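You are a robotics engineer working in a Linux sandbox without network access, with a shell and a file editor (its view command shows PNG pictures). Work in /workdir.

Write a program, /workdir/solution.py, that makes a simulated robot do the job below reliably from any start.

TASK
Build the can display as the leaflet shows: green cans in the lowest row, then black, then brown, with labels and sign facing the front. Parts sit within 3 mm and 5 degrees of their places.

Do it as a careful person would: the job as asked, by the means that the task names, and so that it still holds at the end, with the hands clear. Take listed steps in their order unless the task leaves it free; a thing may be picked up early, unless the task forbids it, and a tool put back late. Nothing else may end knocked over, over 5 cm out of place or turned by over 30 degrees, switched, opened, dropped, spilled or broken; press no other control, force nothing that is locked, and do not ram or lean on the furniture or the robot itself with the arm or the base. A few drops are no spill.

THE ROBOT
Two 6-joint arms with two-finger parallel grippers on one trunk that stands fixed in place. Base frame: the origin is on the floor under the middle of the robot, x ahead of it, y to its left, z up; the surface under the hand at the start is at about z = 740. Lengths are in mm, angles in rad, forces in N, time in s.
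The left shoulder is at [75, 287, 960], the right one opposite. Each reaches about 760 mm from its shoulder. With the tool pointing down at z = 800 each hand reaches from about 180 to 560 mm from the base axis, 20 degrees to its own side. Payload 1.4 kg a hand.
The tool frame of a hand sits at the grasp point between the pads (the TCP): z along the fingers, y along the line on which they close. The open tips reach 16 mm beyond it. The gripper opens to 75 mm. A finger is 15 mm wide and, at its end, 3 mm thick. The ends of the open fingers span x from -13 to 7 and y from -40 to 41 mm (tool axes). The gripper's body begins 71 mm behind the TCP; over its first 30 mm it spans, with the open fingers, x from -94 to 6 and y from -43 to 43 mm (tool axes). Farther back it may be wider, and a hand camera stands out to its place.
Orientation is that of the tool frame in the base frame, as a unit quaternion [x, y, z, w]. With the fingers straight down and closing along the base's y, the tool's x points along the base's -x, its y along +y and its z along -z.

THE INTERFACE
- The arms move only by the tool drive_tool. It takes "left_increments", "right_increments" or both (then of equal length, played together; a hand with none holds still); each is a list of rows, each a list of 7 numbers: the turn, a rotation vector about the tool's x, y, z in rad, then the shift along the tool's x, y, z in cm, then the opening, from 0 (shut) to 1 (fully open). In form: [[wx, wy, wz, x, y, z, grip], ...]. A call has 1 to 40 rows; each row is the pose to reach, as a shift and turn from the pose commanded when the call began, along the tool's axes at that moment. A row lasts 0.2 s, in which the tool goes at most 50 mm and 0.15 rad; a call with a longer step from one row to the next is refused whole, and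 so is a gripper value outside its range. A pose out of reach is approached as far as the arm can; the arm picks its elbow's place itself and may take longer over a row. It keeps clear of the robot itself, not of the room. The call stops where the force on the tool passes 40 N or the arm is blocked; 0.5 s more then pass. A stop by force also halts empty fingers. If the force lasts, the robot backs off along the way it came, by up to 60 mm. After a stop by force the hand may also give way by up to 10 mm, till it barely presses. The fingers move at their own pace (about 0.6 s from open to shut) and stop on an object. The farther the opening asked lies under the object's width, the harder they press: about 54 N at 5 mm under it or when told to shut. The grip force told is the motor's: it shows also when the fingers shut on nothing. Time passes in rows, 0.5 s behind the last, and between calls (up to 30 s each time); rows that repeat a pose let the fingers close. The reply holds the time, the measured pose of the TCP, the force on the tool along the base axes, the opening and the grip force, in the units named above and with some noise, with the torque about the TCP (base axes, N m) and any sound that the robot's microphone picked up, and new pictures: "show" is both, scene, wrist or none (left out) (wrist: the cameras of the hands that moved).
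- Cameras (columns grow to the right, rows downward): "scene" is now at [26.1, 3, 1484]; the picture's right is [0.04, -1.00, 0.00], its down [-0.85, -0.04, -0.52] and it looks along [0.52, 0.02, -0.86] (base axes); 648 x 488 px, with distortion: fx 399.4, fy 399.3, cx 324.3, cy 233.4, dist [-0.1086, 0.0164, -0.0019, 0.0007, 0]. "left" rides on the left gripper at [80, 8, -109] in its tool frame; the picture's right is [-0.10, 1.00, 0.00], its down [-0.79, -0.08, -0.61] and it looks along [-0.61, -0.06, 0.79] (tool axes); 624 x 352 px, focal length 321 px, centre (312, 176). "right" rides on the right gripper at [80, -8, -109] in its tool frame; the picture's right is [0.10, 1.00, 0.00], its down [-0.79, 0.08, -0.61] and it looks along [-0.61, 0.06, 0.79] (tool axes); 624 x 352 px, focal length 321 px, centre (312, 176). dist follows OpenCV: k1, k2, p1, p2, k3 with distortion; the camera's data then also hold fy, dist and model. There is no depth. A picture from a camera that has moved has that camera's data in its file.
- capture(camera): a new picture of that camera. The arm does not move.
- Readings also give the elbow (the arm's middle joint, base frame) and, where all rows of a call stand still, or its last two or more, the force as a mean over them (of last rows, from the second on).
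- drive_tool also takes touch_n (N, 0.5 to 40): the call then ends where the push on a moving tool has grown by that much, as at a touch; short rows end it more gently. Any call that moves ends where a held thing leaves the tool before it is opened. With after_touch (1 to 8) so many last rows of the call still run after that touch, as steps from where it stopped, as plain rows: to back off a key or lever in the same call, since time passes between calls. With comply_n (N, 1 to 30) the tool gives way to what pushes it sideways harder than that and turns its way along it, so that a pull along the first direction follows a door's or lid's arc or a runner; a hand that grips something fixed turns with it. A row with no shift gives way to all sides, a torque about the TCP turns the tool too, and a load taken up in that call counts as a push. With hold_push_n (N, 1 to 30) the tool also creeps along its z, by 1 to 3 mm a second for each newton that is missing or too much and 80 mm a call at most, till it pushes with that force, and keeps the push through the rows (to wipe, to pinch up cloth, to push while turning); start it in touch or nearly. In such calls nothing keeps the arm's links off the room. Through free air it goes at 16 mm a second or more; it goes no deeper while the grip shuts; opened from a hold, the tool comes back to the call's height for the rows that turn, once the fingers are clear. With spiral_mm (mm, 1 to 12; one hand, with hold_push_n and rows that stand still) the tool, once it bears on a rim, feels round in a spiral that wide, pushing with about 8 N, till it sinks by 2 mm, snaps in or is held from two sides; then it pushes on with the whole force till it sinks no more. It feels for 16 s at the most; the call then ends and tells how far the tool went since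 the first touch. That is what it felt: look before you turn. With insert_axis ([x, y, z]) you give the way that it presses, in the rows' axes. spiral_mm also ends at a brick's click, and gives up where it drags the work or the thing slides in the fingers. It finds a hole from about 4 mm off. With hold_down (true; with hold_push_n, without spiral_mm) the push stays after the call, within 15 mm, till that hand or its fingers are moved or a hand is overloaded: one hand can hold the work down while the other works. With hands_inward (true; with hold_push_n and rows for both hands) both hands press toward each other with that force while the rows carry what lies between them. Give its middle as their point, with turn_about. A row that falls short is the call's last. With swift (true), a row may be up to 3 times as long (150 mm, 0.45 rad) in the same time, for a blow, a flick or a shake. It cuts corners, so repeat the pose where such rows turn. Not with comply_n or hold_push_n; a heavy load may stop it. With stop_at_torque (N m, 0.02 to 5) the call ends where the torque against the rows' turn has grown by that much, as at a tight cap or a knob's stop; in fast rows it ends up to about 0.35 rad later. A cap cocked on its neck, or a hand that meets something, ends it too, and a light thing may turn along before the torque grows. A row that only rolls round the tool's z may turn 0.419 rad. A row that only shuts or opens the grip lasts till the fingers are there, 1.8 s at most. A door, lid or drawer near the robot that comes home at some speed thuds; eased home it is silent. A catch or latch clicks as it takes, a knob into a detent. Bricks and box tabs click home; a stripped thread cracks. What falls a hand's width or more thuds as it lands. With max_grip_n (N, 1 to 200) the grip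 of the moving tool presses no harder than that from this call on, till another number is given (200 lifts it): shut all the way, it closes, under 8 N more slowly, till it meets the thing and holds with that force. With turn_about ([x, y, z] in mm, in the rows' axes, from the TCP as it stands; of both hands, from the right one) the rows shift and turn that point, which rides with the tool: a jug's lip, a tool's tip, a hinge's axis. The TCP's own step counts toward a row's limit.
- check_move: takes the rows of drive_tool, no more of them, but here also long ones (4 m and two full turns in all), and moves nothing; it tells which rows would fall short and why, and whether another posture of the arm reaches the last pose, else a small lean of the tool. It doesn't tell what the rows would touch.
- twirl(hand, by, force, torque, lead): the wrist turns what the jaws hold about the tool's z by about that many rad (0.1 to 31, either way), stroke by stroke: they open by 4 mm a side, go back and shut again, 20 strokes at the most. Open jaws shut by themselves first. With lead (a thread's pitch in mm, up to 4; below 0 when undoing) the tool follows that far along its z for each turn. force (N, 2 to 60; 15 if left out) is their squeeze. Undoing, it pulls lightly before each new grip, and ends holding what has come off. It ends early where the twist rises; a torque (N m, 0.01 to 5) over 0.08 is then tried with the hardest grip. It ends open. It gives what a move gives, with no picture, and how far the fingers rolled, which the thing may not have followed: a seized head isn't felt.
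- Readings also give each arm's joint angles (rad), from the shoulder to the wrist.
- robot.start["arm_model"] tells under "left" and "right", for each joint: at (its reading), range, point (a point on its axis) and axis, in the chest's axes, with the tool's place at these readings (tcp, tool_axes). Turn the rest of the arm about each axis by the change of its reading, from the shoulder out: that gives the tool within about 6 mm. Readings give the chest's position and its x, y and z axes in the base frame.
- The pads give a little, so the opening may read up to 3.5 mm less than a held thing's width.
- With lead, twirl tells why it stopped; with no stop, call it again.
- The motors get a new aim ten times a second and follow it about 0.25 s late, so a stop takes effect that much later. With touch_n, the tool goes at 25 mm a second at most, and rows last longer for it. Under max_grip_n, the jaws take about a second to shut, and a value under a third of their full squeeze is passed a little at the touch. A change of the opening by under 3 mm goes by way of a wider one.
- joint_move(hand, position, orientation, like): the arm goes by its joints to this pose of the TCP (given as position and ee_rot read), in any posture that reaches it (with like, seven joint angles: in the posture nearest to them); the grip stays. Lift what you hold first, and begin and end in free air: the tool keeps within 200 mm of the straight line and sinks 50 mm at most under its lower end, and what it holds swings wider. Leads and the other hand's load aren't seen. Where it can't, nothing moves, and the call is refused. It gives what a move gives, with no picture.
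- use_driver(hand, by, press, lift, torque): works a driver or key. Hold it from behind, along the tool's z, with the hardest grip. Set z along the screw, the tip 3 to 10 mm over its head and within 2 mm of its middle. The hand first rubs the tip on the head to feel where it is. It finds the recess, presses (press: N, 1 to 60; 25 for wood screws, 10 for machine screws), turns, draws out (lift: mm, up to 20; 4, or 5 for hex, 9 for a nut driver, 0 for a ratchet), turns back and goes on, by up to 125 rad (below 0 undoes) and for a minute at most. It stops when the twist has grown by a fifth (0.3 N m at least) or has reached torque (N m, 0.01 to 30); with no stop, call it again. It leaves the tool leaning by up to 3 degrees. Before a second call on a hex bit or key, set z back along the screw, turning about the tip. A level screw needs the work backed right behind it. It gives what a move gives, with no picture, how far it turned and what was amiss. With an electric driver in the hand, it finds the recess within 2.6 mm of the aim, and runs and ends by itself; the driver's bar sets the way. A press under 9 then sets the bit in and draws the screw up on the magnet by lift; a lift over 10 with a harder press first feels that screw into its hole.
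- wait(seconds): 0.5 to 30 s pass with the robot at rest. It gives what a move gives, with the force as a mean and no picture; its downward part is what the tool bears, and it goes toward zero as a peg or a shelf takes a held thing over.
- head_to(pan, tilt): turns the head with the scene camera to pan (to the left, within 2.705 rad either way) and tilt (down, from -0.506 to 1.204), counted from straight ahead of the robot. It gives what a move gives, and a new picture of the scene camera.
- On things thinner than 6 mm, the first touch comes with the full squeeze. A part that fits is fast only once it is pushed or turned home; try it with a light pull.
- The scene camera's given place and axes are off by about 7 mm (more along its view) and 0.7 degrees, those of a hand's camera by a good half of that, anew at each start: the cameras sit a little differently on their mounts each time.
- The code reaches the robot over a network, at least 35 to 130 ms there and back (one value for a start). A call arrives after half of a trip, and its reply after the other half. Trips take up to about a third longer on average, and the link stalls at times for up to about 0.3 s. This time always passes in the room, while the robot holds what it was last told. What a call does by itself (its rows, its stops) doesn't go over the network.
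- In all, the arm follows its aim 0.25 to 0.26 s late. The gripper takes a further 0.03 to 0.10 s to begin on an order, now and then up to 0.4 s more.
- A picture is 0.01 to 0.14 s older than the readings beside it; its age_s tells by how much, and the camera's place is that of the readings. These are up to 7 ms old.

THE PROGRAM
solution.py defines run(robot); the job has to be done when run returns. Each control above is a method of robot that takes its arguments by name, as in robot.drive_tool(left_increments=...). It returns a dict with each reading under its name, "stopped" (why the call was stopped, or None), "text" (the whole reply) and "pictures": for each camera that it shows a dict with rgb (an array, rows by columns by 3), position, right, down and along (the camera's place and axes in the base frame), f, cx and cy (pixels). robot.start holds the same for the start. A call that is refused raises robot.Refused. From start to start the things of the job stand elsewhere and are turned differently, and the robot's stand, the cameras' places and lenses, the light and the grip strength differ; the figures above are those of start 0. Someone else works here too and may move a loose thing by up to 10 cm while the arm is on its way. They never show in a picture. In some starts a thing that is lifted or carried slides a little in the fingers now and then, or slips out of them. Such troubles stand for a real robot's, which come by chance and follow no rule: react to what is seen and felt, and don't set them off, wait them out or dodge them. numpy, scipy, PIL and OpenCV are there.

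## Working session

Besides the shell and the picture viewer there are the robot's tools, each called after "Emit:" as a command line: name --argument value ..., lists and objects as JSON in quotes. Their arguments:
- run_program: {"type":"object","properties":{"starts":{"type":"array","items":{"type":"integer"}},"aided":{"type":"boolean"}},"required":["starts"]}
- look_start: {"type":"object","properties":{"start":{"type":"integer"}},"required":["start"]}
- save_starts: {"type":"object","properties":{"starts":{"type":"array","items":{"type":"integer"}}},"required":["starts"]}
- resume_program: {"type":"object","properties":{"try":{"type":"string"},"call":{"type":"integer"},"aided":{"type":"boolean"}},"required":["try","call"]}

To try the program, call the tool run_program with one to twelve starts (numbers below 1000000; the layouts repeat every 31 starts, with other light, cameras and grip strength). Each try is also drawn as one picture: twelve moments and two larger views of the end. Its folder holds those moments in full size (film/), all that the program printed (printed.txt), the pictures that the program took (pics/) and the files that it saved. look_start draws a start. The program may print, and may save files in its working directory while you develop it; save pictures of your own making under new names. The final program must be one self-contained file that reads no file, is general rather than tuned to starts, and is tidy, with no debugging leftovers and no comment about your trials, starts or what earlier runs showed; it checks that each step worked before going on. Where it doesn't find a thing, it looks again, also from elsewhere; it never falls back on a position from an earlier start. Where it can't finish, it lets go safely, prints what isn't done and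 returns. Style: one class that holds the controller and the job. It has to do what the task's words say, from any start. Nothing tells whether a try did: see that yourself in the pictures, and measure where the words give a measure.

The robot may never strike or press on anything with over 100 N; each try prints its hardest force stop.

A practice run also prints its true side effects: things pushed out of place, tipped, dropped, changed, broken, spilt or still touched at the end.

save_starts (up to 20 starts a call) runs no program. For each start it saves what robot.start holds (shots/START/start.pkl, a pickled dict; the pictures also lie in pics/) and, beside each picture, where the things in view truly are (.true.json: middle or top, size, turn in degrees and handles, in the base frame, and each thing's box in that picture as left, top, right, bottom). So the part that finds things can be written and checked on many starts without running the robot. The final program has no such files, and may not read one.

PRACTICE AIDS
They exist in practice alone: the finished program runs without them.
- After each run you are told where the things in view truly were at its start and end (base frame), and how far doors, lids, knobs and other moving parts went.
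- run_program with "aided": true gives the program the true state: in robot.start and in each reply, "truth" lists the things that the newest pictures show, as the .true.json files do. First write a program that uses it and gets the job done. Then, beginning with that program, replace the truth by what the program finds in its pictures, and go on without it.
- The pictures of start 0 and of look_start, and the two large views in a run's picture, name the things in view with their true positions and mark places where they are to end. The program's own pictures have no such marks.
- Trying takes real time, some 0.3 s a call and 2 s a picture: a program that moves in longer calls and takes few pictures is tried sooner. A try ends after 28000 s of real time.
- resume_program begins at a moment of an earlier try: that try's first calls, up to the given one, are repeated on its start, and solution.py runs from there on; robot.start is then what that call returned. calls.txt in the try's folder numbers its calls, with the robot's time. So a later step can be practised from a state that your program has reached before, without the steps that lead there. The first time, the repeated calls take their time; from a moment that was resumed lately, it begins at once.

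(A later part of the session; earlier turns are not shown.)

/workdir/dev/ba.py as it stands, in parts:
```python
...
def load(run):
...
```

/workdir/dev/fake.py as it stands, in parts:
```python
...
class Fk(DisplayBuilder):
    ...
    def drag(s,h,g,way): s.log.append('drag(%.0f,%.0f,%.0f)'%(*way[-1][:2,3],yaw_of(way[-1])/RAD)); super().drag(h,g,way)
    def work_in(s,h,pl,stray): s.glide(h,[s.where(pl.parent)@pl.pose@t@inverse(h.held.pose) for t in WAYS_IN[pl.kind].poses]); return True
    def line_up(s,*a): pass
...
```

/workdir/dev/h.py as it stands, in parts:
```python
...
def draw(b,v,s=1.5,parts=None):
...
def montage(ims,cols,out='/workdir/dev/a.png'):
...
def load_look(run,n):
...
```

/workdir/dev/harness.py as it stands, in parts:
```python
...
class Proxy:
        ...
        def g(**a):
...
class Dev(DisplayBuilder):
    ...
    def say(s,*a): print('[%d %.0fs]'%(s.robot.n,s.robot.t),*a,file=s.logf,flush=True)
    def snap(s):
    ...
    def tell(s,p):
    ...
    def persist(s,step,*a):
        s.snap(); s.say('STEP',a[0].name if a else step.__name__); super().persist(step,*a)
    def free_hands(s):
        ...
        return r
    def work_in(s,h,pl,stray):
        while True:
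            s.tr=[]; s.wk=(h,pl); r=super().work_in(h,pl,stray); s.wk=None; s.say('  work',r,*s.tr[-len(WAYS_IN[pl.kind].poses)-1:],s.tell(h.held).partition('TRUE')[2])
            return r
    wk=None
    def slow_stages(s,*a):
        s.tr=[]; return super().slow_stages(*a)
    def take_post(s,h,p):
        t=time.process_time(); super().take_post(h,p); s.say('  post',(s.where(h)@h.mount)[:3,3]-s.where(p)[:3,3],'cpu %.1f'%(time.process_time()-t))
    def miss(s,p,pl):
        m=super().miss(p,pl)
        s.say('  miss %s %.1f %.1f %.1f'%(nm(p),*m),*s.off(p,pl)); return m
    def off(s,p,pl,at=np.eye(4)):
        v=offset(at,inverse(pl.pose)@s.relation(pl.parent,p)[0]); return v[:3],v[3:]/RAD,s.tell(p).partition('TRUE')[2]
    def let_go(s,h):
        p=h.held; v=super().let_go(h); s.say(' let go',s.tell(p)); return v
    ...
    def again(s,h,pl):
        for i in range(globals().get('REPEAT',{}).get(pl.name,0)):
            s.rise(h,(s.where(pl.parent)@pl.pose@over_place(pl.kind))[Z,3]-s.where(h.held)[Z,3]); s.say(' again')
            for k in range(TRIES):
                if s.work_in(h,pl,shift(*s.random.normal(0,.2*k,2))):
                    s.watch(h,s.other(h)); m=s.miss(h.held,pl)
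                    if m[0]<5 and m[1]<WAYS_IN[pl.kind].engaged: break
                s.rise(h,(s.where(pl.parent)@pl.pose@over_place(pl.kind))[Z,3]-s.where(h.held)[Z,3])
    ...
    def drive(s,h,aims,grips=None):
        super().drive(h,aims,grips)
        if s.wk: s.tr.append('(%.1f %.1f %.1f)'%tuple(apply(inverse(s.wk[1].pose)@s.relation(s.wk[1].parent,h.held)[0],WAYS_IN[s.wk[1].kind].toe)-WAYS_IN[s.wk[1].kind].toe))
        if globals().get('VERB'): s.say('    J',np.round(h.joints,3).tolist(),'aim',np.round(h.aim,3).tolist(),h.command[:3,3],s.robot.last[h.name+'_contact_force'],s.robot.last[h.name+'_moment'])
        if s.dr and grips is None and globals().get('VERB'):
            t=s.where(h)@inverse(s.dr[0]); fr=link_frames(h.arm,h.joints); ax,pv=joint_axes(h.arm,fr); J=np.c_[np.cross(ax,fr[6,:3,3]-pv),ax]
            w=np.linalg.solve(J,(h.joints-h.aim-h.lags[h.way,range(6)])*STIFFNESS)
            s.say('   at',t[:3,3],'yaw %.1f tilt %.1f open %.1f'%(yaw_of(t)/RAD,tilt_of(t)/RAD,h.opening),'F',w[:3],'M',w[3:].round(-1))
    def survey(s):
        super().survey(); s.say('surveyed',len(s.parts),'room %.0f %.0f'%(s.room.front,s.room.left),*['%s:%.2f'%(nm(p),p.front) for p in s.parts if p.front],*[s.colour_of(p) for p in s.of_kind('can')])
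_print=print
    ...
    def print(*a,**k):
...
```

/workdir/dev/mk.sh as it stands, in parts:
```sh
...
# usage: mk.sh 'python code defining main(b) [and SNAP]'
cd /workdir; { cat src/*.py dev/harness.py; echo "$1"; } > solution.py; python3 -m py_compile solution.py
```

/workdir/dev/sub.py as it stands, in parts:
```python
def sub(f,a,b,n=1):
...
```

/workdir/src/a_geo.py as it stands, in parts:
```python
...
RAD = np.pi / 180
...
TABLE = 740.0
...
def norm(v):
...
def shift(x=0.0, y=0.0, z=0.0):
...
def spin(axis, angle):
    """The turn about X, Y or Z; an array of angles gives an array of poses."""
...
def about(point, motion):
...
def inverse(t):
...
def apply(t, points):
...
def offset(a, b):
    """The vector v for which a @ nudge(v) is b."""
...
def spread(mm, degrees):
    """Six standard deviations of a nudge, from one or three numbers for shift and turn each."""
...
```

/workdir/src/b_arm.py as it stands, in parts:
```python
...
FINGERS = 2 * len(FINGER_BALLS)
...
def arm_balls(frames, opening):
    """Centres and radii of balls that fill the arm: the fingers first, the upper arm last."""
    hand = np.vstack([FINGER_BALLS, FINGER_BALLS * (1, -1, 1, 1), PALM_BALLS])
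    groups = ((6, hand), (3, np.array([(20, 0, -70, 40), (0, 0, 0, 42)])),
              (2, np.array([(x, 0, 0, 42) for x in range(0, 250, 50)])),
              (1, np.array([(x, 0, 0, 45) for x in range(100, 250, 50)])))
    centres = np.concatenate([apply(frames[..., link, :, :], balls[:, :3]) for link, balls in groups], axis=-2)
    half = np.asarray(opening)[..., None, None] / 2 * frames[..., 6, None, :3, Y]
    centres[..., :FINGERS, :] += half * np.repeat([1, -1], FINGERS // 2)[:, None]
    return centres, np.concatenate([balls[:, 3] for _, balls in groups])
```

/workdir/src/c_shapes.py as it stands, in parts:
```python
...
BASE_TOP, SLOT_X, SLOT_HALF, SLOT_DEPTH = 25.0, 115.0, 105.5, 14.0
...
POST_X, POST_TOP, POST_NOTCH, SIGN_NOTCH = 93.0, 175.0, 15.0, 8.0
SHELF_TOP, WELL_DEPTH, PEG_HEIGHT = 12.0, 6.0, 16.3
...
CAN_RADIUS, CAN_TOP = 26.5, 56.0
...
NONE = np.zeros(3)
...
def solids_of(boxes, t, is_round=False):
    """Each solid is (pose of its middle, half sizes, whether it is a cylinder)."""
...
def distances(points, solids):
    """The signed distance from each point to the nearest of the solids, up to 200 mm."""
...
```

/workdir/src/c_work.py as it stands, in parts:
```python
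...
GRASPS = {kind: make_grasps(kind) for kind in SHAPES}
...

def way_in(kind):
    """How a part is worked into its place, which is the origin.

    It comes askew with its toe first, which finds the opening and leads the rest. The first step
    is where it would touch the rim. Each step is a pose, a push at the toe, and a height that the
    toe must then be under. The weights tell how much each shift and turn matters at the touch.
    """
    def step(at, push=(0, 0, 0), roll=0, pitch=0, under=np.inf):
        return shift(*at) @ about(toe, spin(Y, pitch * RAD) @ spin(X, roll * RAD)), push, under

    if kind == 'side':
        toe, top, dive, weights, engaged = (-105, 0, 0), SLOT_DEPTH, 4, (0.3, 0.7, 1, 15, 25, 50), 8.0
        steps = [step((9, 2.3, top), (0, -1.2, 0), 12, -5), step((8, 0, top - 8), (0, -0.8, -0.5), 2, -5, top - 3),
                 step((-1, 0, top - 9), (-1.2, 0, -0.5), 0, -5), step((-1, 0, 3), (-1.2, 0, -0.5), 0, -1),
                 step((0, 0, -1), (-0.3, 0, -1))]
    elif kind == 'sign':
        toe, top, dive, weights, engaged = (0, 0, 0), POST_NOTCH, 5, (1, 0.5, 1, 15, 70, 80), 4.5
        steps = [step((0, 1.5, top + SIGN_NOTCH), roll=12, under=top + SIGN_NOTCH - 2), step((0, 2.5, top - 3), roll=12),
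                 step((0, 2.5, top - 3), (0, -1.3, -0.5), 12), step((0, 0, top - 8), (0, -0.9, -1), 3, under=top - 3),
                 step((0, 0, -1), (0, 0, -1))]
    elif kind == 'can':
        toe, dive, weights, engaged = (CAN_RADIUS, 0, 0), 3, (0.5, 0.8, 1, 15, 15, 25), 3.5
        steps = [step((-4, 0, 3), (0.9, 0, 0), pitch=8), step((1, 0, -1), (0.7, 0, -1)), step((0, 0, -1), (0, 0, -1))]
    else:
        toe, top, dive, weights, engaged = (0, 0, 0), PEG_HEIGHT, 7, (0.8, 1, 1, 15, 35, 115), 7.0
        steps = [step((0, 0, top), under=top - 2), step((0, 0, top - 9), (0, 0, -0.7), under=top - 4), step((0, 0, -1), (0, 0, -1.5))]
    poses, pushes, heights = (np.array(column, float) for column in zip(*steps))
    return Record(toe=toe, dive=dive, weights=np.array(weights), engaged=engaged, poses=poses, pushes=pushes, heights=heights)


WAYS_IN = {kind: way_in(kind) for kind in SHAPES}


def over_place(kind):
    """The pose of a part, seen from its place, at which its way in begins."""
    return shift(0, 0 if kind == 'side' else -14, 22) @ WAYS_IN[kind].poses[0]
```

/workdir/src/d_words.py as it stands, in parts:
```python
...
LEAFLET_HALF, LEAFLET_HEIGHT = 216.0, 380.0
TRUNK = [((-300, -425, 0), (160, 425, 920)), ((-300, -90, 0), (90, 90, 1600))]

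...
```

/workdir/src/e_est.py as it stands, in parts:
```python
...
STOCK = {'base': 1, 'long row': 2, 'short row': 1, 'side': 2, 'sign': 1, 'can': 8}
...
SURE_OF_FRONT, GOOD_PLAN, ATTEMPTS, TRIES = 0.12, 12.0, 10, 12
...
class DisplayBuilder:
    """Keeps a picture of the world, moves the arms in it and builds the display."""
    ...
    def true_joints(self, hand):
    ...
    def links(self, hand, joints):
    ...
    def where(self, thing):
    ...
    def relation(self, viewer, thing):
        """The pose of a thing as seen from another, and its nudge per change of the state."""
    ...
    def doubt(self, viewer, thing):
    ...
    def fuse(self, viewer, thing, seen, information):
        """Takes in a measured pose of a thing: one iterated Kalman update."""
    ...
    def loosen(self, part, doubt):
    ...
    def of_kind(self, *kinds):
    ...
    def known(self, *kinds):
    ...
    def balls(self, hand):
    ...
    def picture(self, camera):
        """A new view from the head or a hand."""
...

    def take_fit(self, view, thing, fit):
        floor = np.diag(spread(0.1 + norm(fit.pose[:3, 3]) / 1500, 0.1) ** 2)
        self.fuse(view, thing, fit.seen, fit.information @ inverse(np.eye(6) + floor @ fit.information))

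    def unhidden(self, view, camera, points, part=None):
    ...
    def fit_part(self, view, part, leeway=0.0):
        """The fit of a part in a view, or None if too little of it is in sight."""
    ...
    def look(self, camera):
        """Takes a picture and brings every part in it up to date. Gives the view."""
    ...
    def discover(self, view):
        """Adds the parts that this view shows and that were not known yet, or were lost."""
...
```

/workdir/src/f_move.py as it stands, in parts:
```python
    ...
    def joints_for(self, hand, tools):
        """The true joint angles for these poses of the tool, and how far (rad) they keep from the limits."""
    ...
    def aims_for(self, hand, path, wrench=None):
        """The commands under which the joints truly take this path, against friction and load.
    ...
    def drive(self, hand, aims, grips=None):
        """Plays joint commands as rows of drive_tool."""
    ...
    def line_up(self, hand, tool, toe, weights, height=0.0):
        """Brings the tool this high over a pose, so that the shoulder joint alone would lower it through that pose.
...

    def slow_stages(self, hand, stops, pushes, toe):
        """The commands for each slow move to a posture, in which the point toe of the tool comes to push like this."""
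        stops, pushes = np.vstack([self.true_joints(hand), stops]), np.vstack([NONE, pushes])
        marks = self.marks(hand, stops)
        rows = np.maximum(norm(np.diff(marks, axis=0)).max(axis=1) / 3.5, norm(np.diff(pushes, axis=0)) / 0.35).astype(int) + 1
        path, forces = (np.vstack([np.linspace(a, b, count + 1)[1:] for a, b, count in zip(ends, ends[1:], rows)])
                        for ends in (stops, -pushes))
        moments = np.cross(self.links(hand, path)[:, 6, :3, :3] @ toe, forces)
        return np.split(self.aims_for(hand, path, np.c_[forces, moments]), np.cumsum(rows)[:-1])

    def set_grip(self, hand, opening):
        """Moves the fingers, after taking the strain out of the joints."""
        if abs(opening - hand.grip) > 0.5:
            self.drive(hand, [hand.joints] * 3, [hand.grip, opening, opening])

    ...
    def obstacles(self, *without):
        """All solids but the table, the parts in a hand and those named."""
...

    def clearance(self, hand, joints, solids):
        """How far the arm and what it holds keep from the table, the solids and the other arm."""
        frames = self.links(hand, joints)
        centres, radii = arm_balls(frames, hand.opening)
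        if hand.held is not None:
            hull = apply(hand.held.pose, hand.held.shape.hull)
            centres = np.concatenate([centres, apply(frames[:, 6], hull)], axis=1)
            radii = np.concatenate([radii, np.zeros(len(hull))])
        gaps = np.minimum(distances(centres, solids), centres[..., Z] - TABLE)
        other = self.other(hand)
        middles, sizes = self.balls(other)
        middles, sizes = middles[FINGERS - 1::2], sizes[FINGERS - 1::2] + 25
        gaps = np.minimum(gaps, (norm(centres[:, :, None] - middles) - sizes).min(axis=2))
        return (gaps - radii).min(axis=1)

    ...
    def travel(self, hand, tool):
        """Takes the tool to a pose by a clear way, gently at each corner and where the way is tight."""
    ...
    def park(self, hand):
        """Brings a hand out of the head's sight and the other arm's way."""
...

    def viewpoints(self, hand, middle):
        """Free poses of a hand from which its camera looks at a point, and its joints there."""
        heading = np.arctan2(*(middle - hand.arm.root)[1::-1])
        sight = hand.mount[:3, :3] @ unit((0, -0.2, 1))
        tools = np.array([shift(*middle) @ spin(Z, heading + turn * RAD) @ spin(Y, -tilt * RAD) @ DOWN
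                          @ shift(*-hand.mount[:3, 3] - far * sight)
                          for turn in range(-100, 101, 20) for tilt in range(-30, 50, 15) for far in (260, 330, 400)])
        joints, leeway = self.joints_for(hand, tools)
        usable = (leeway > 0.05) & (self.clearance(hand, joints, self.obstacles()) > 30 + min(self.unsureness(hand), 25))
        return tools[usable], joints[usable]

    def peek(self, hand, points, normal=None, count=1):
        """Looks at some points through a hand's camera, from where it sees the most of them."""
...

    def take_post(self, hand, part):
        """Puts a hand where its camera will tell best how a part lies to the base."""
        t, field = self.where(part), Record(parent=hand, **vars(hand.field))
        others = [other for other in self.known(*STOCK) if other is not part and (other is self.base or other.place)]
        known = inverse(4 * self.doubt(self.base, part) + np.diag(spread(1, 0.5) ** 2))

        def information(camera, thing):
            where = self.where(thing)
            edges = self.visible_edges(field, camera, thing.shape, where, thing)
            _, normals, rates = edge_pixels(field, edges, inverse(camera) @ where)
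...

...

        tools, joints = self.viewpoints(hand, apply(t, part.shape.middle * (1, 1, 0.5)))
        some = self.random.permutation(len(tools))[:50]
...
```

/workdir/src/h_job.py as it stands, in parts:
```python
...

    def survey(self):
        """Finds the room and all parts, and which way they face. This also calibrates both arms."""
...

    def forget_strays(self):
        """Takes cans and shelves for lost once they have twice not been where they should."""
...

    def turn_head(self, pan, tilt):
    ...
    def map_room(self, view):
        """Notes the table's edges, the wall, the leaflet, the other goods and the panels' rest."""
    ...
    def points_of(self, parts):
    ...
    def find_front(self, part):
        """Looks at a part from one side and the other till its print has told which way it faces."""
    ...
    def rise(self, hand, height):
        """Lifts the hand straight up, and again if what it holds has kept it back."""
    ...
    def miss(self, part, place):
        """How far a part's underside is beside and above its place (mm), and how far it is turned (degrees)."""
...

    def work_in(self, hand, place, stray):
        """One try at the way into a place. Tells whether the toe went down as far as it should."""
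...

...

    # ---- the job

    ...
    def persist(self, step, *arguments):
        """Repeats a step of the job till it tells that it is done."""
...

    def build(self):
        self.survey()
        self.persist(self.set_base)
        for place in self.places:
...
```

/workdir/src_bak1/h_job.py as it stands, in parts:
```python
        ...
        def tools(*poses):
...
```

```bash
cd /workdir; cat > dev/c1.py <<'E'
exec(open('/workdir/dev/h.py').read())
np.set_printoptions(precision=0)
names=['finger']*FINGERS+['palm']*16+['motor']*2+['cam','stalk','stalk']+['wr1','wr0']+['fore%d'%i for i in range(5)]+['up%d'%i for i in range(3)]
for r,ns in (('026_start1',(52,95)),('026_start11',(53,107)),('026_start6',(82,130))):
  for n in ns:
    d=pickle.load(open('runs/%s/snap_%d.pkl'%(r,n),'rb')); b=DisplayBuilder.__new__(DisplayBuilder); vars(b).update(d)
    (cl,rl),(cr,rr)=b.balls(b.left),b.balls(b.right); g=norm(cl[:,None]-cr)-rl[:,None]-rr
    o=np.dstack(np.unravel_index(np.argsort(g.ravel()),g.shape))[0]; seen=[]
    for i,j in o[:200]:
        if (names[i],names[j]) not in [s[:2] for s in seen]: seen.append((names[i],names[j],int(g[i,j])))
    print(r,n,seen[:4])
d=pickle.load(open('runs/026_start7/snap_13.pkl','rb')); b=DisplayBuilder.__new__(DisplayBuilder); vars(b).update(d)
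c,r=b.balls(b.right); g=distances(c,solids_of(TRUNK,shift()))-r; print([(names[i],c[i],int(g[i])) for i in np.argsort(g)[:4]], b.right.joints*57.3, b.where(b.right)[:3,3], c[FINGERS+18])
E
python3 dev/c1.py; python3 dev/mo.py 026_start1 2 .7 43-47; cat runs/026_start7/calls.txt | tail -4 | cut -c1-300
```

```text
026_start1 52 [('finger', 'palm', 50), ('palm', 'wr1', 55), ('finger', 'wr1', 59), ('finger', 'motor', 67)]
026_start1 95 [('palm', 'wr1', 29), ('finger', 'palm', 30), ('finger', 'wr1', 41), ('palm', 'motor', 46)]
026_start11 53 [('finger', 'palm', 52), ('palm', 'wr1', 59), ('finger', 'wr1', 67), ('palm', 'palm', 71)]
026_start11 107 [('finger', 'palm', 48), ('palm', 'wr1', 54), ('palm', 'palm', 61), ('finger', 'wr1', 64)]
026_start6 82 [('palm', 'wr1', 33), ('finger', 'palm', 43), ('finger', 'wr1', 50), ('palm', 'motor', 52)]
026_start6 130 [('palm', 'wr1', 36), ('finger', 'palm', 44), ('finger', 'wr1', 54), ('palm', 'motor', 54)]
[('cam', array([ 121., -294., 1005.]), 55), ('finger', array([ 226., -227.,  967.]), 74), ('finger', array([ 232., -229.,  950.]), 74), ('up0', array([  20., -306., 1042.]), 76)] [ 10. -33. 139.  46.  89.   1.] [ 251. -267.  940.] [ 121. -294. 1005.]
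10 28.5 s drive_tool
11 28.6 s capture
12 31.1 s drive_tool
13 32.0 s joint_move
```

View /workdir/dev/a.png

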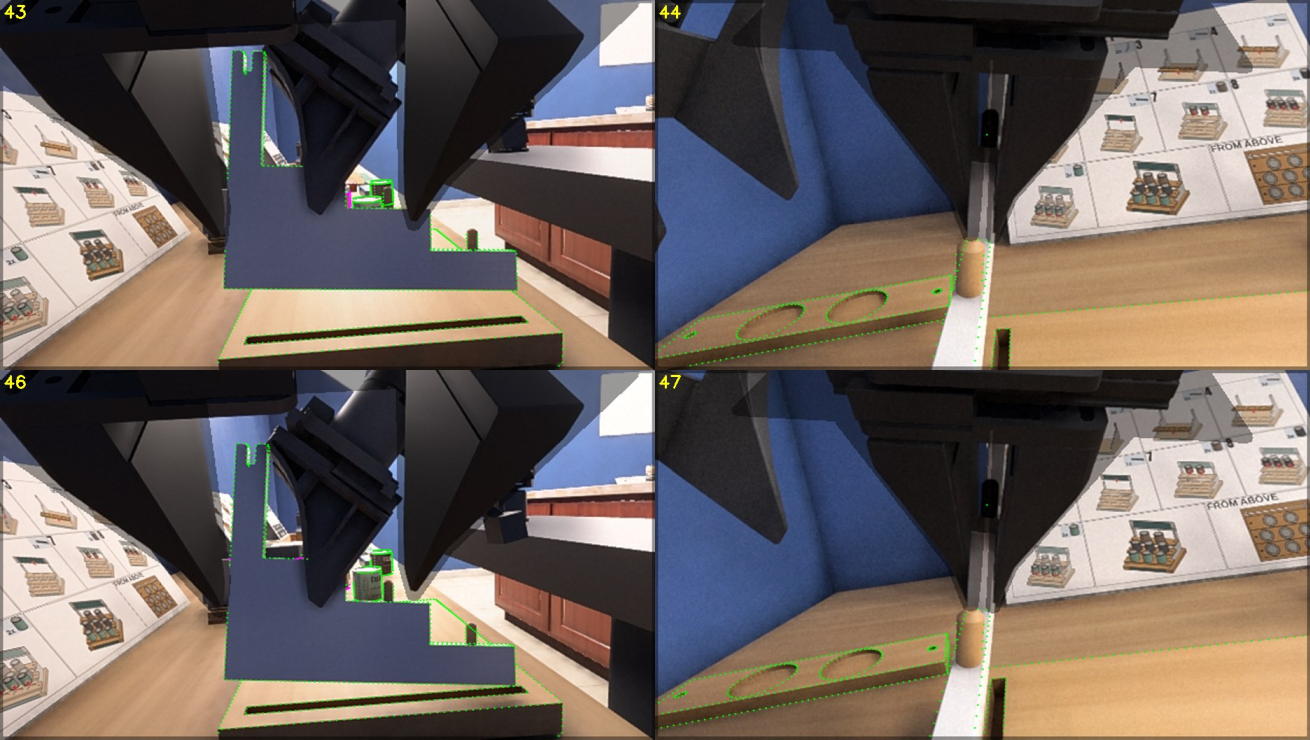

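```bash
cd /workdir; grep -h TEXT runs/*/log.txt | grep -o "row [0-9]*: [^;]*;" | sed 's/row [0-9]*: //' | sort | uniq -c;  sed 's/  */ /g' runs/026_start11/log.txt | cut -c1-230 | sed -n 33,60p; python3 dev/mo.py 026_start11 3 .5 80-104
```

```text
      9 the arm would meet the other arm;
      3 the arm would meet the robot's body;
[102 197s] lined 2 [-0. 0.4 -0.1] [-0. 0.3 0.5] [378.0, 141.0, 870.0] -1.0 14 z[774.0, 966.0]
[106 203s] TEXT right hand out of reach, approached as far as the arm can: row 1 (row 1: the arm would meet the other arm; short by 11.0 mm and 0.052 rad)
[107 204s] PRINT Setback: the right arm fell short
[107 204s] insert panel
[109 213s] post [-105.5 296.4 249.4] cpu 0.2
[112 217s] lined 1 [-0.7 -0. 0.1] [-0. 0.3 -0.1] [504.0, -165.0, 868.0] -2.0 13 z[773.0, 964.0]
[114 217s] lined 0 [-1.2 -0.1 0.2] [-0.1 0.4 -0.2] [504.0, -165.0, 868.0] -2.0 13 z[773.0, 964.0]
[120 227s] work True (5.9 1.6 9.9) (3.6 -5.2 8.3) (3.8 -5.6 2.9) (-23.4 -4.9 4.0) (-14.9 -4.2 5.7) (0.2 -2.3 0.9) [500.0, -150.0, 837.0] -1.0 1 z[748.0, 926.0]
[122 227s] miss side5 1.0 1.6 0.6 [-0.8 -0.2 1.6] [-0.5 -0. 0.2] [500.0, -150.0, 837.0] -1.0 1 z[748.0, 926.0]
[125 232s] let go side5 est [ 501.2 -145.6 749. ] yaw 0.1 tilt 0.5 TRUE [499.0, -151.0, 835.0] -1.0 0 z[748.0, 923.0]
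[126 232s] reach right side5 est [ 501.2 -145.8 749. ] yaw 0.1 tilt 0.5 TRUE [499.0, -151.0, 835.0] -1.0 0 z[748.0, 923.0] grasp 3 [33. 0. 70.] tilt 35
[133 247s] shut 8.4 off [-0.2 -1. 1.1] [ 0.2 -0. 0.1]
[135 250s] insert left side
[137 260s] post [ 5.2 238.8 108.8] cpu 0.2
[141 265s] lined 2 [ 0.5 0.4 -0.1] [ 0. -0.2 -0.2] [378.0, 139.0, 870.0] -2.0 14 z[774.0, 966.0]
[143 265s] lined 0 [ 0.2 0.2 -0. ] [ 0. -0.2 -0.2] [378.0, 139.0, 870.0] -2.0 14 z[774.0, 966.0]
[146 271s] work False (9.1 2.4 13.3) (5.8 -2.9 12.1) (8.9 3.3 11.1) [378.0, 147.0, 855.0] -2.0 7 z[759.0, 951.0]
[155 290s] lined 8 [ 2.5 3.2 -0.1] [ 1.2 -1.3 0. ] [378.0, 138.0, 861.0] -2.0 15 z[764.0, 958.0]
[163 303s] lined 6 [ 0.8 0.1 -0.1] [ 0.6 -0.5 -0.1] [376.0, 138.0, 863.0] -1.0 14 z[768.0, 959.0]
[166 308s] work False (12.6 6.8 16.6) (8.6 -2.2 12.1) (8.3 1.2 13.2) [375.0, 149.0, 861.0] -1.0 7 z[763.0, 959.0]
[171 321s] lined 4 [-0.4 -0.6 0.2] [ 0.5 -0.3 -0.1] [376.0, 137.0, 863.0] -1.0 14 z[767.0, 959.0]
[179 333s] lined 6 [ 0.7 0.4 -0.1] [ 0.9 -0.6 0.1] [377.0, 138.0, 863.0] -1.0 15 z[767.0, 959.0]
[183 338s] TEXT right hand out of reach, approached as far as the arm can: row 1 (row 1: the arm would meet the other arm; short by 10.0 mm and 0.035 rad)
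[184 339s] PRINT Setback: the right arm fell short
[184 339s] Traceback (most recent call last):
 File "solution.py", line 2243, in run
 try: main(b)
 ~~~~^^^
```

View /workdir/dev/a.png

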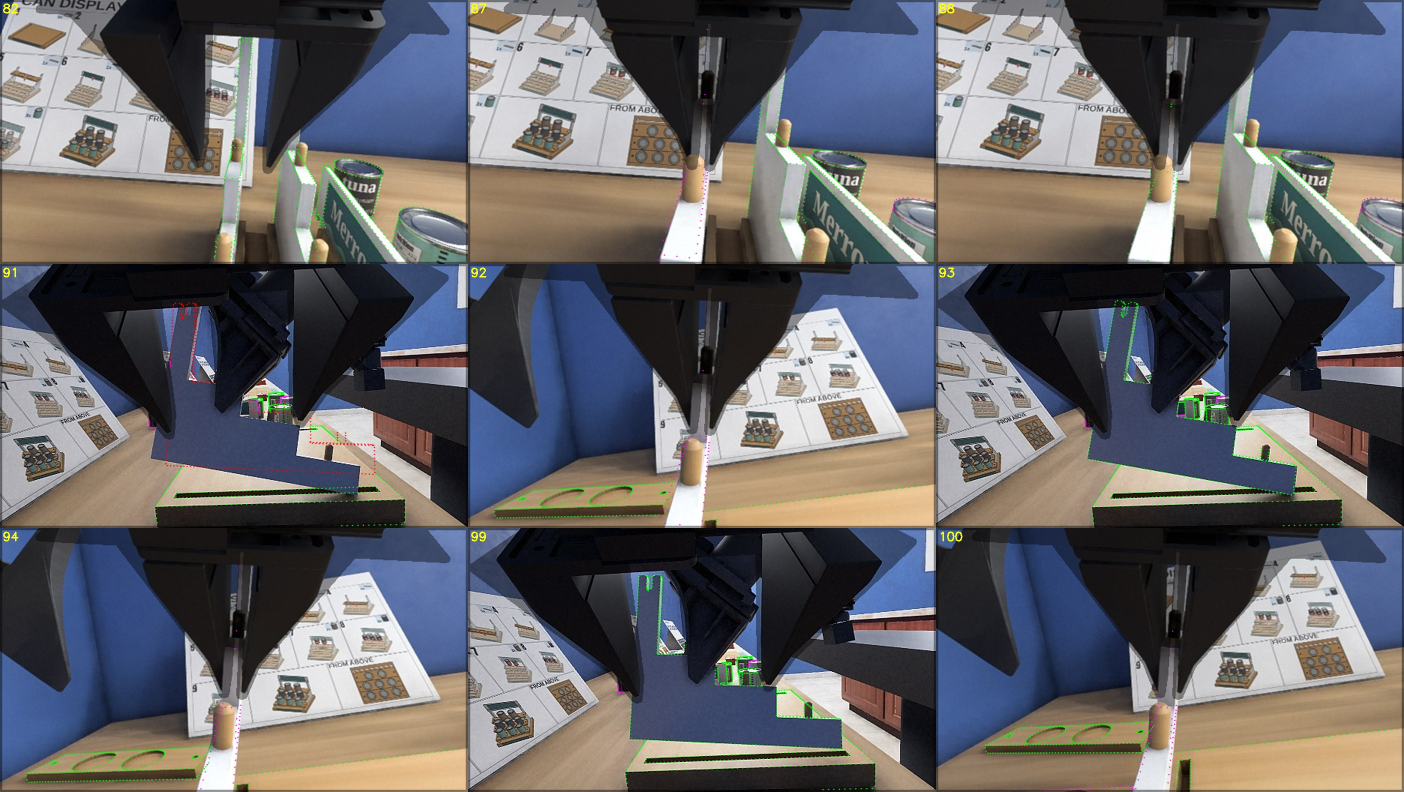

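```bash
cd /workdir; cat > dev/c2.py <<'E'
exec(open('/workdir/dev/h.py').read())
ims=[]
for r,n in (('026_start11',87),('026_start11',100),('026_start11',143),('026_start1',47)):
    b,c,T=load_look(r,n); v=b.picture(c); p=c.held; v.seen=[]
    print(n,offset(inverse(GRASPS['side'].tools[3]),p.pose)*[1,1,1,57,57,57],np.sqrt(np.diag(b.doubt(v,p)))*[1,1,1,57,57,57])
    ims.append(draw(b,v,4,[p])[500:1408,1000:1500])
    f=b.fit_part(v,p,spread((1,1,1),(1,1,1))); print('  ',f.share,offset(b.relation(v,p)[0],f.pose)*[1,1,1,57,57,57])
montage(ims,4)
E
python3 dev/c2.py
```

```text
87 [-5.01  0.    4.44  0.    4.71  0.  ] [1.86 0.68 1.36 0.71 1.39 0.73]
   0.7383513212656782 [-6.42 -0.54  2.65  0.67  1.13  0.54]
100 [-4.06 -0.91 -4.5  -0.32  3.09  0.19] [0.87 0.45 0.82 0.29 0.22 0.28]
   0.6087373439581307 [ 0.69  1.33 -0.57  0.31  0.62  0.31]
143 [ 0.1   0.23 -0.14 -0.28 -0.15  0.28] [0.67 0.31 0.58 0.24 0.2  0.16]
   0.5900822701284303 [ 0.82 -0.07  0.24 -0.04 -0.17  0.21]
47 [ 0.68  0.04  0.51 -0.13  0.06 -0.13] [0.72 0.33 0.6  0.26 0.21 0.16]
   0.6631711854047061 [-0.06  0.55 -0.17  0.27  0.15  0.85]
```

View /workdir/dev/a.png

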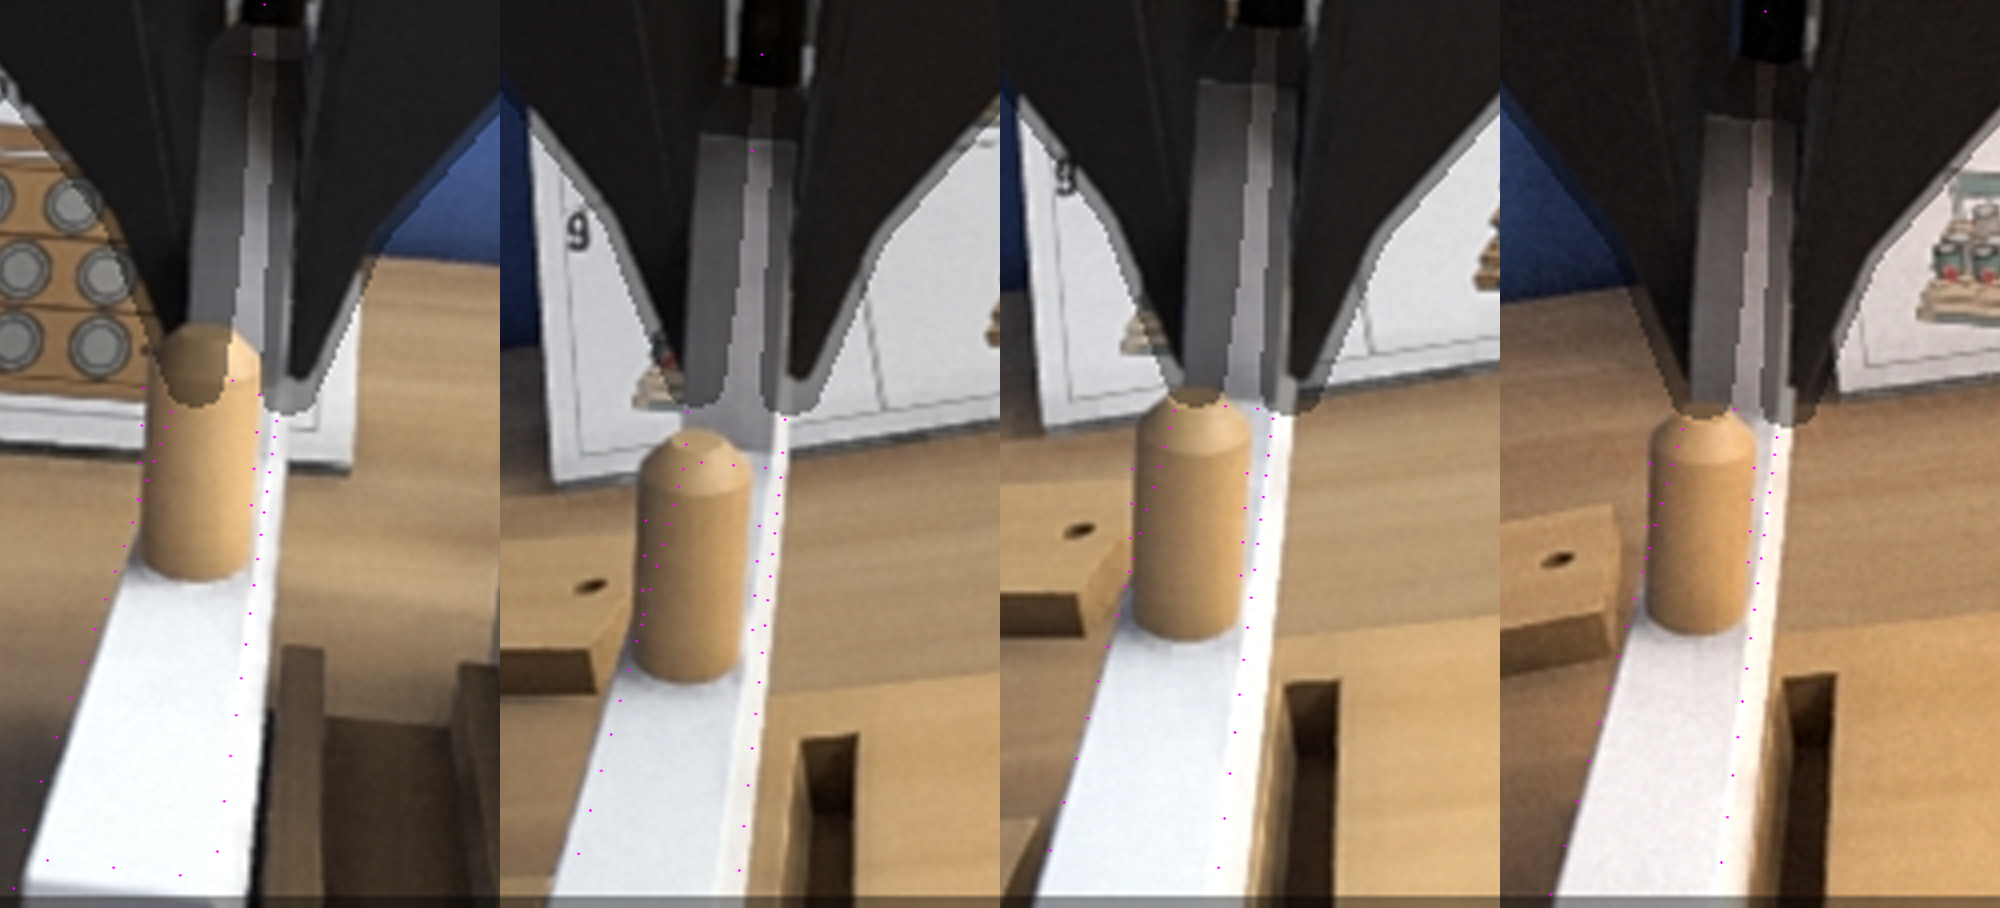

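```bash
cd /workdir; cat >> dev/sub.py <<'E'
def cut(f,a,b,new):
    f='/workdir/src/'+f if '/' not in f else f
    s=open(f).read(); i=s.index(a); j=s.index(b,i+1) if b else len(s); open(f,'w').write(s[:i]+new+s[j:])
E
cat > /tmp/ed.py <<'E'
import sys; sys.path.insert(0,'dev')
from sub import *
cut('c_work.py','def way_in(kind):','WAYS_IN =','''def way_in(kind):
    """How a part is worked into its place, which is the origin.

    It comes askew with its toe first, which finds the opening and leads the rest. A step is a pose
    and a push at the toe; the first is where the part would touch the rim, and it dives a little
    farther. After each phase of steps the toe must be under a height. The weights tell how much
    each shift and turn matters at the touch.
    """
    def step(at, push=(0, 0, 0), roll=0, pitch=0):
        return shift(*at) @ about(toe, spin(Y, pitch * RAD) @ spin(X, roll * RAD)), push

    def phase(under, *steps):
        return Record(under=under, poses=np.array([t for t, _ in steps]), pushes=np.array([push for _, push in steps], float))

    if kind == 'side':
        toe, top, dive, weights = (-105, 0, 0), SLOT_DEPTH, 4, (0.3, 0.7, 1, 15, 25, 50)
        phases = [phase(top - 3, step((9, 2.3, top), (0, -1.0, 0), 12, -5), step((8, 0, top - 9), (0, -0.6, -0.5), 0, -5)),
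                  phase(8.0, step((-1, 0, 3), (-1.0, 0, -0.5), 0, -5), step((-1, 0, 2), (-1.0, 0, -0.5), 0, -1),
                        step((0, 0, -1), (-0.3, 0, -1)))]
    elif kind == 'sign':
        toe, top, dive, weights = (0, 0, 0), POST_NOTCH, 5, (1, 0.5, 1, 15, 70, 80)
        phases = [phase(top + SIGN_NOTCH - 2, step((0, 1.5, top + SIGN_NOTCH), roll=12)),
                  phase(top - 3, step((0, 2.5, top - 3), roll=12), step((0, 2.5, top - 3), (0, -1.0, -0.5), 12),
                        step((0, 0, top - 9), (0, -0.7, -1), 1)),
                  phase(4.5, step((0, 0, -1), (0, 0, -1)))]
    elif kind == 'can':
        toe, dive, weights = (CAN_RADIUS, 0, 0), 3, (0.5, 0.8, 1, 15, 15, 25)
        phases = [phase(3.5, step((-4, 0, 3), (0.8, 0, 0), pitch=8), step((1, 0, -1), (0.6, 0, -1)), step((0, 0, -1), (0, 0, -1)))]
    else:
        toe, dive, weights = (0, 0, 0), 7, (0.8, 1, 1, 15, 35, 115)
        phases = [phase(PEG_HEIGHT - 2, step((0, 0, PEG_HEIGHT))), phase(7.0, step((0, 0, 5), (0, 0, -0.7)), step((0, 0, -1), (0, 0, -1.5)))]
    return Record(toe=toe, dive=dive, weights=np.array(weights), phases=phases, touch=phases[0].poses[0])


''')
sub('c_work.py','WAYS_IN[kind].poses[0]','WAYS_IN[kind].touch')
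cut('f_move.py','    def slow_stages(','    def set_grip(','''    def press(self, hand, stops, pushes, toe):
        """Moves slowly from posture to posture, while the point toe of the tool comes to push with these forces."""
        stops, pushes = np.vstack([self.true_joints(hand), stops]), np.vstack([NONE, pushes])
        marks = self.marks(hand, stops)
        rows = np.maximum(norm(np.diff(marks, axis=0)).max(axis=1) / 3.5, norm(np.diff(pushes, axis=0)) / 0.35).astype(int) + 1
        path, forces = (np.vstack([[*np.linspace(a, b, count + 1)[1:], b, b] for a, b, count in zip(ends, ends[1:], rows)])
                        for ends in (stops, -pushes))
        moments = np.cross(self.links(hand, path)[:, 6, :3, :3] @ toe, forces)
        self.drive(hand, self.aims_for(hand, path, np.c_[forces, moments]))

''')
cut('h_job.py','    def work_in(','    # ---- the job','''    def tools_at(self, hand, place, poses):
        """The poses of the tool that put the held part at these poses, seen from a place."""
        return self.where(place.parent) @ place.pose @ poses @ inverse(hand.held.pose)

    def work_in(self, hand, place, stray):
        """One try at the way into a place, watched by the other hand. Tells whether the part went home."""
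        part, way, other = hand.held, WAYS_IN[place.kind], self.other(hand)
        for _ in range(2):
            self.watch(hand, other)
            toe = part.pose @ shift(*way.toe)
            touch, sink = self.line_up(hand, self.tools_at(hand, place, stray @ way.touch), toe, way.weights, 10.0)
        for phase in way.phases:
            stops = self.joints_for(hand, self.tools_at(hand, place, phase.poses))[0]
            pushes = phase.pushes @ (self.where(place.parent) @ place.pose)[:3, :3].T
            if phase is way.phases[0]:
                stops, pushes = np.vstack([[touch + way.dive * sink] * 2, stops[1:]]), np.vstack([NONE, pushes])
            self.press(hand, stops, pushes, apply(part.pose, way.toe))
            self.loosen(self.base, spread((0.2, 0.2, 0), (0, 0, 0.05)))
            self.watch(hand, other)
            if apply(inverse(place.pose) @ self.relation(place.parent, part)[0], way.toe)[Z] > phase.under:
                return False
        beside, above, _ = self.miss(part, place)
        return beside < 5 and above < way.phases[-1].under

    def insert(self, hand, place):
        """Works the held part into its place, and tries again while it does not go home."""
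        over = over_place(place.kind)
        self.travel(hand, self.tools_at(hand, place, over))
        self.take_post(self.other(hand), hand.held)
        for attempt in range(TRIES):
            if self.work_in(hand, place, shift(*self.random.normal(0, min(0.2 * attempt, 1.2), 2))):
                return
            self.rise(hand, (self.where(place.parent) @ place.pose @ over - self.where(hand.held))[Z, 3])
        raise RuntimeError(f'the {place.name} did not go in')

''')
sub('e_est.py','''** 2)
        self.fuse(view, thing, fit.seen,''','''** 2)
        if view.parent is not None and thing is view.parent.held and thing.shape.pale:
            floor += np.diag(spread((20, 0, 20), (0, 20, 0)) ** 2)
        self.fuse(view, thing, fit.seen,''')
sub('e_est.py','''    def take_fit(self, view, thing, fit):
''','''    def take_fit(self, view, thing, fit):
        """Takes in a fit. A hand sees the panel that it holds on edge, which tells nothing of its slip."""
''')
sub('f_move.py','def clearance(self, hand, joints, solids):','def clearance(self, hand, joints, solids, apart=45.0):')
sub('f_move.py','sizes[FINGERS - 1::2] + 25','sizes[FINGERS - 1::2] + apart')
sub('f_move.py','def viewpoints(self, hand, middle):','def viewpoints(self, hand, middle, apart=45.0):')
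sub('f_move.py','self.clearance(hand, joints, self.obstacles()) > 30','self.clearance(hand, joints, self.obstacles(), apart) > 30')
sub('f_move.py','part.shape.middle * (1, 1, 0.5)))','part.shape.middle * (1, 1, 0.5)), 85.0)')
sub('d_words.py',"((-300, -90, 0), (90, 90, 1600))]","((-300, -90, 0), (90, 90, 1600)),\n         ((30, 242, 900), (120, 332, 1005)), ((30, -332, 900), (120, -242, 1005))]")
sub('b_arm.py',"range(100, 250, 50)","(150, 200)")
cut('h_job.py','    def survey(','    def forget_strays(','''    def overview(self):
        """Finds the room and the parts from the head. Tells whether the base and its sides are among them."""
        for hand in self.hands:
            self.park(hand)
        for pan, tilt in ((0.0, 1.02), (-0.35, 1.0), (0.35, 1.0), (0.0, 1.02)):
            self.turn_head(pan, tilt)
            view = self.look(self.head)
            self.discover(view)
            if pan == 0 and len(self.of_kind('base', 'side')) == 3:
                self.map_room(view)
                self.base, = self.of_kind('base')
                for place in self.places:
                    place.parent = self.base
                self.look(self.head)
                return True
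        return False

    def survey(self, hand, *kinds):
        """Looks at parts through a hand's camera, which also calibrates the arm. Tells whether all are found."""
        self.forget_strays()
        found = self.known(*kinds)
        points = self.points_of(found) if found else np.array([(450.0, 330 * hand.side, TABLE)])
        self.park(self.other(hand))
        if len(found) < sum(STOCK[kind] for kind in kinds):
            self.discover(self.peek(hand, points + self.random.normal(0, (90, 90, 0))) or self.look(self.head))
            return False
        self.peek(hand, points, count=2)
        for part in found:
            if part.shape.marks is not None and (hand is self.left or part is not self.base):
                self.find_front(part)
        return True

''')
sub('h_job.py','''        self.survey()
''','''        self.explore()
''')
sub('h_job.py','''    def build(self):''','''    def explore(self):
        self.persist(self.overview)
        for hand, *kinds in ((self.right, 'base'), (self.right, 'side', 'sign'), (self.right, 'can'),
                             (self.left, 'long row', 'short row'), (self.left, 'base')):
            self.persist(self.survey, hand, *kinds)

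    def build(self):''')
H='dev/harness.py'
cut(H,'    def work_in(','    def take_post(','''    def work_in(s,h,pl,stray):
        s.tr=[]; s.wk=(h,pl); s.pressed=False
        try: r=super().work_in(h,pl,stray)
        finally: s.wk=None
        s.say('  work',r,*s.tr,s.tell(h.held).partition('TRUE')[2]); return r
    wk=None
    def toe(s):
        h,pl=s.wk; w=WAYS_IN[pl.kind]; t=inverse(pl.pose)@s.relation(pl.parent,h.held)[0]
        return '(%.1f %.1f %.1f|%.0f %.0f %.0f)'%(*(apply(t,w.toe)-w.toe),*offset(shift(),t)[3:]/RAD)
    def press(s,*a):
        super().press(*a); s.pressed=True
    def watch(s,h,*c):
        super().watch(h,*c)
        if s.wk and s.pressed: s.tr.append(s.toe())
''')
cut(H,"        if s.wk: s.tr.append('(%.1f","        if globals().get('VERB')","")
cut(H,"                if s.work_in(h,pl,shift(*s.random","                s.rise(","                if s.work_in(h,pl,shift(*s.random.normal(0,.2*k,2))): break\n")
sub(H,"s.snap(); s.say('STEP',a[0].name if a else step.__name__);","s.snap(); (step==s.fill or step==s.set_base) and s.say('STEP',a[0].name if a else step.__name__);")
sub(H,"def survey(s):\n        super().survey();","def explore(s):\n        super().explore();")
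sub('dev/fake.py',"for t in WAYS_IN[pl.kind].poses]","for ph in WAYS_IN[pl.kind].phases for t in ph.poses]")
E
python3 /tmp/ed.py; OMP_NUM_THREADS=1 python3 dev/fake.py 7 7;  dev/mk.sh "ATTEMPTS=3; TRIES=6; REPEAT={'left side':1,'lowest shelf':1,'top shelf':1,'sign':2}
def main(b): b.explore(); b.persist(b.set_base); [b.persist(b.fill,p) for p in b.places[:8]]"
```

```text
7 OK 14s cpu, 198 s, 36 looks: | R:si1/35$3 | R:si2/35$3 | L:lo7/0$1 | L:lo3/0$2 | L:sh11/10$1 | R:si14/25$3 | R:ca13/30$3
```

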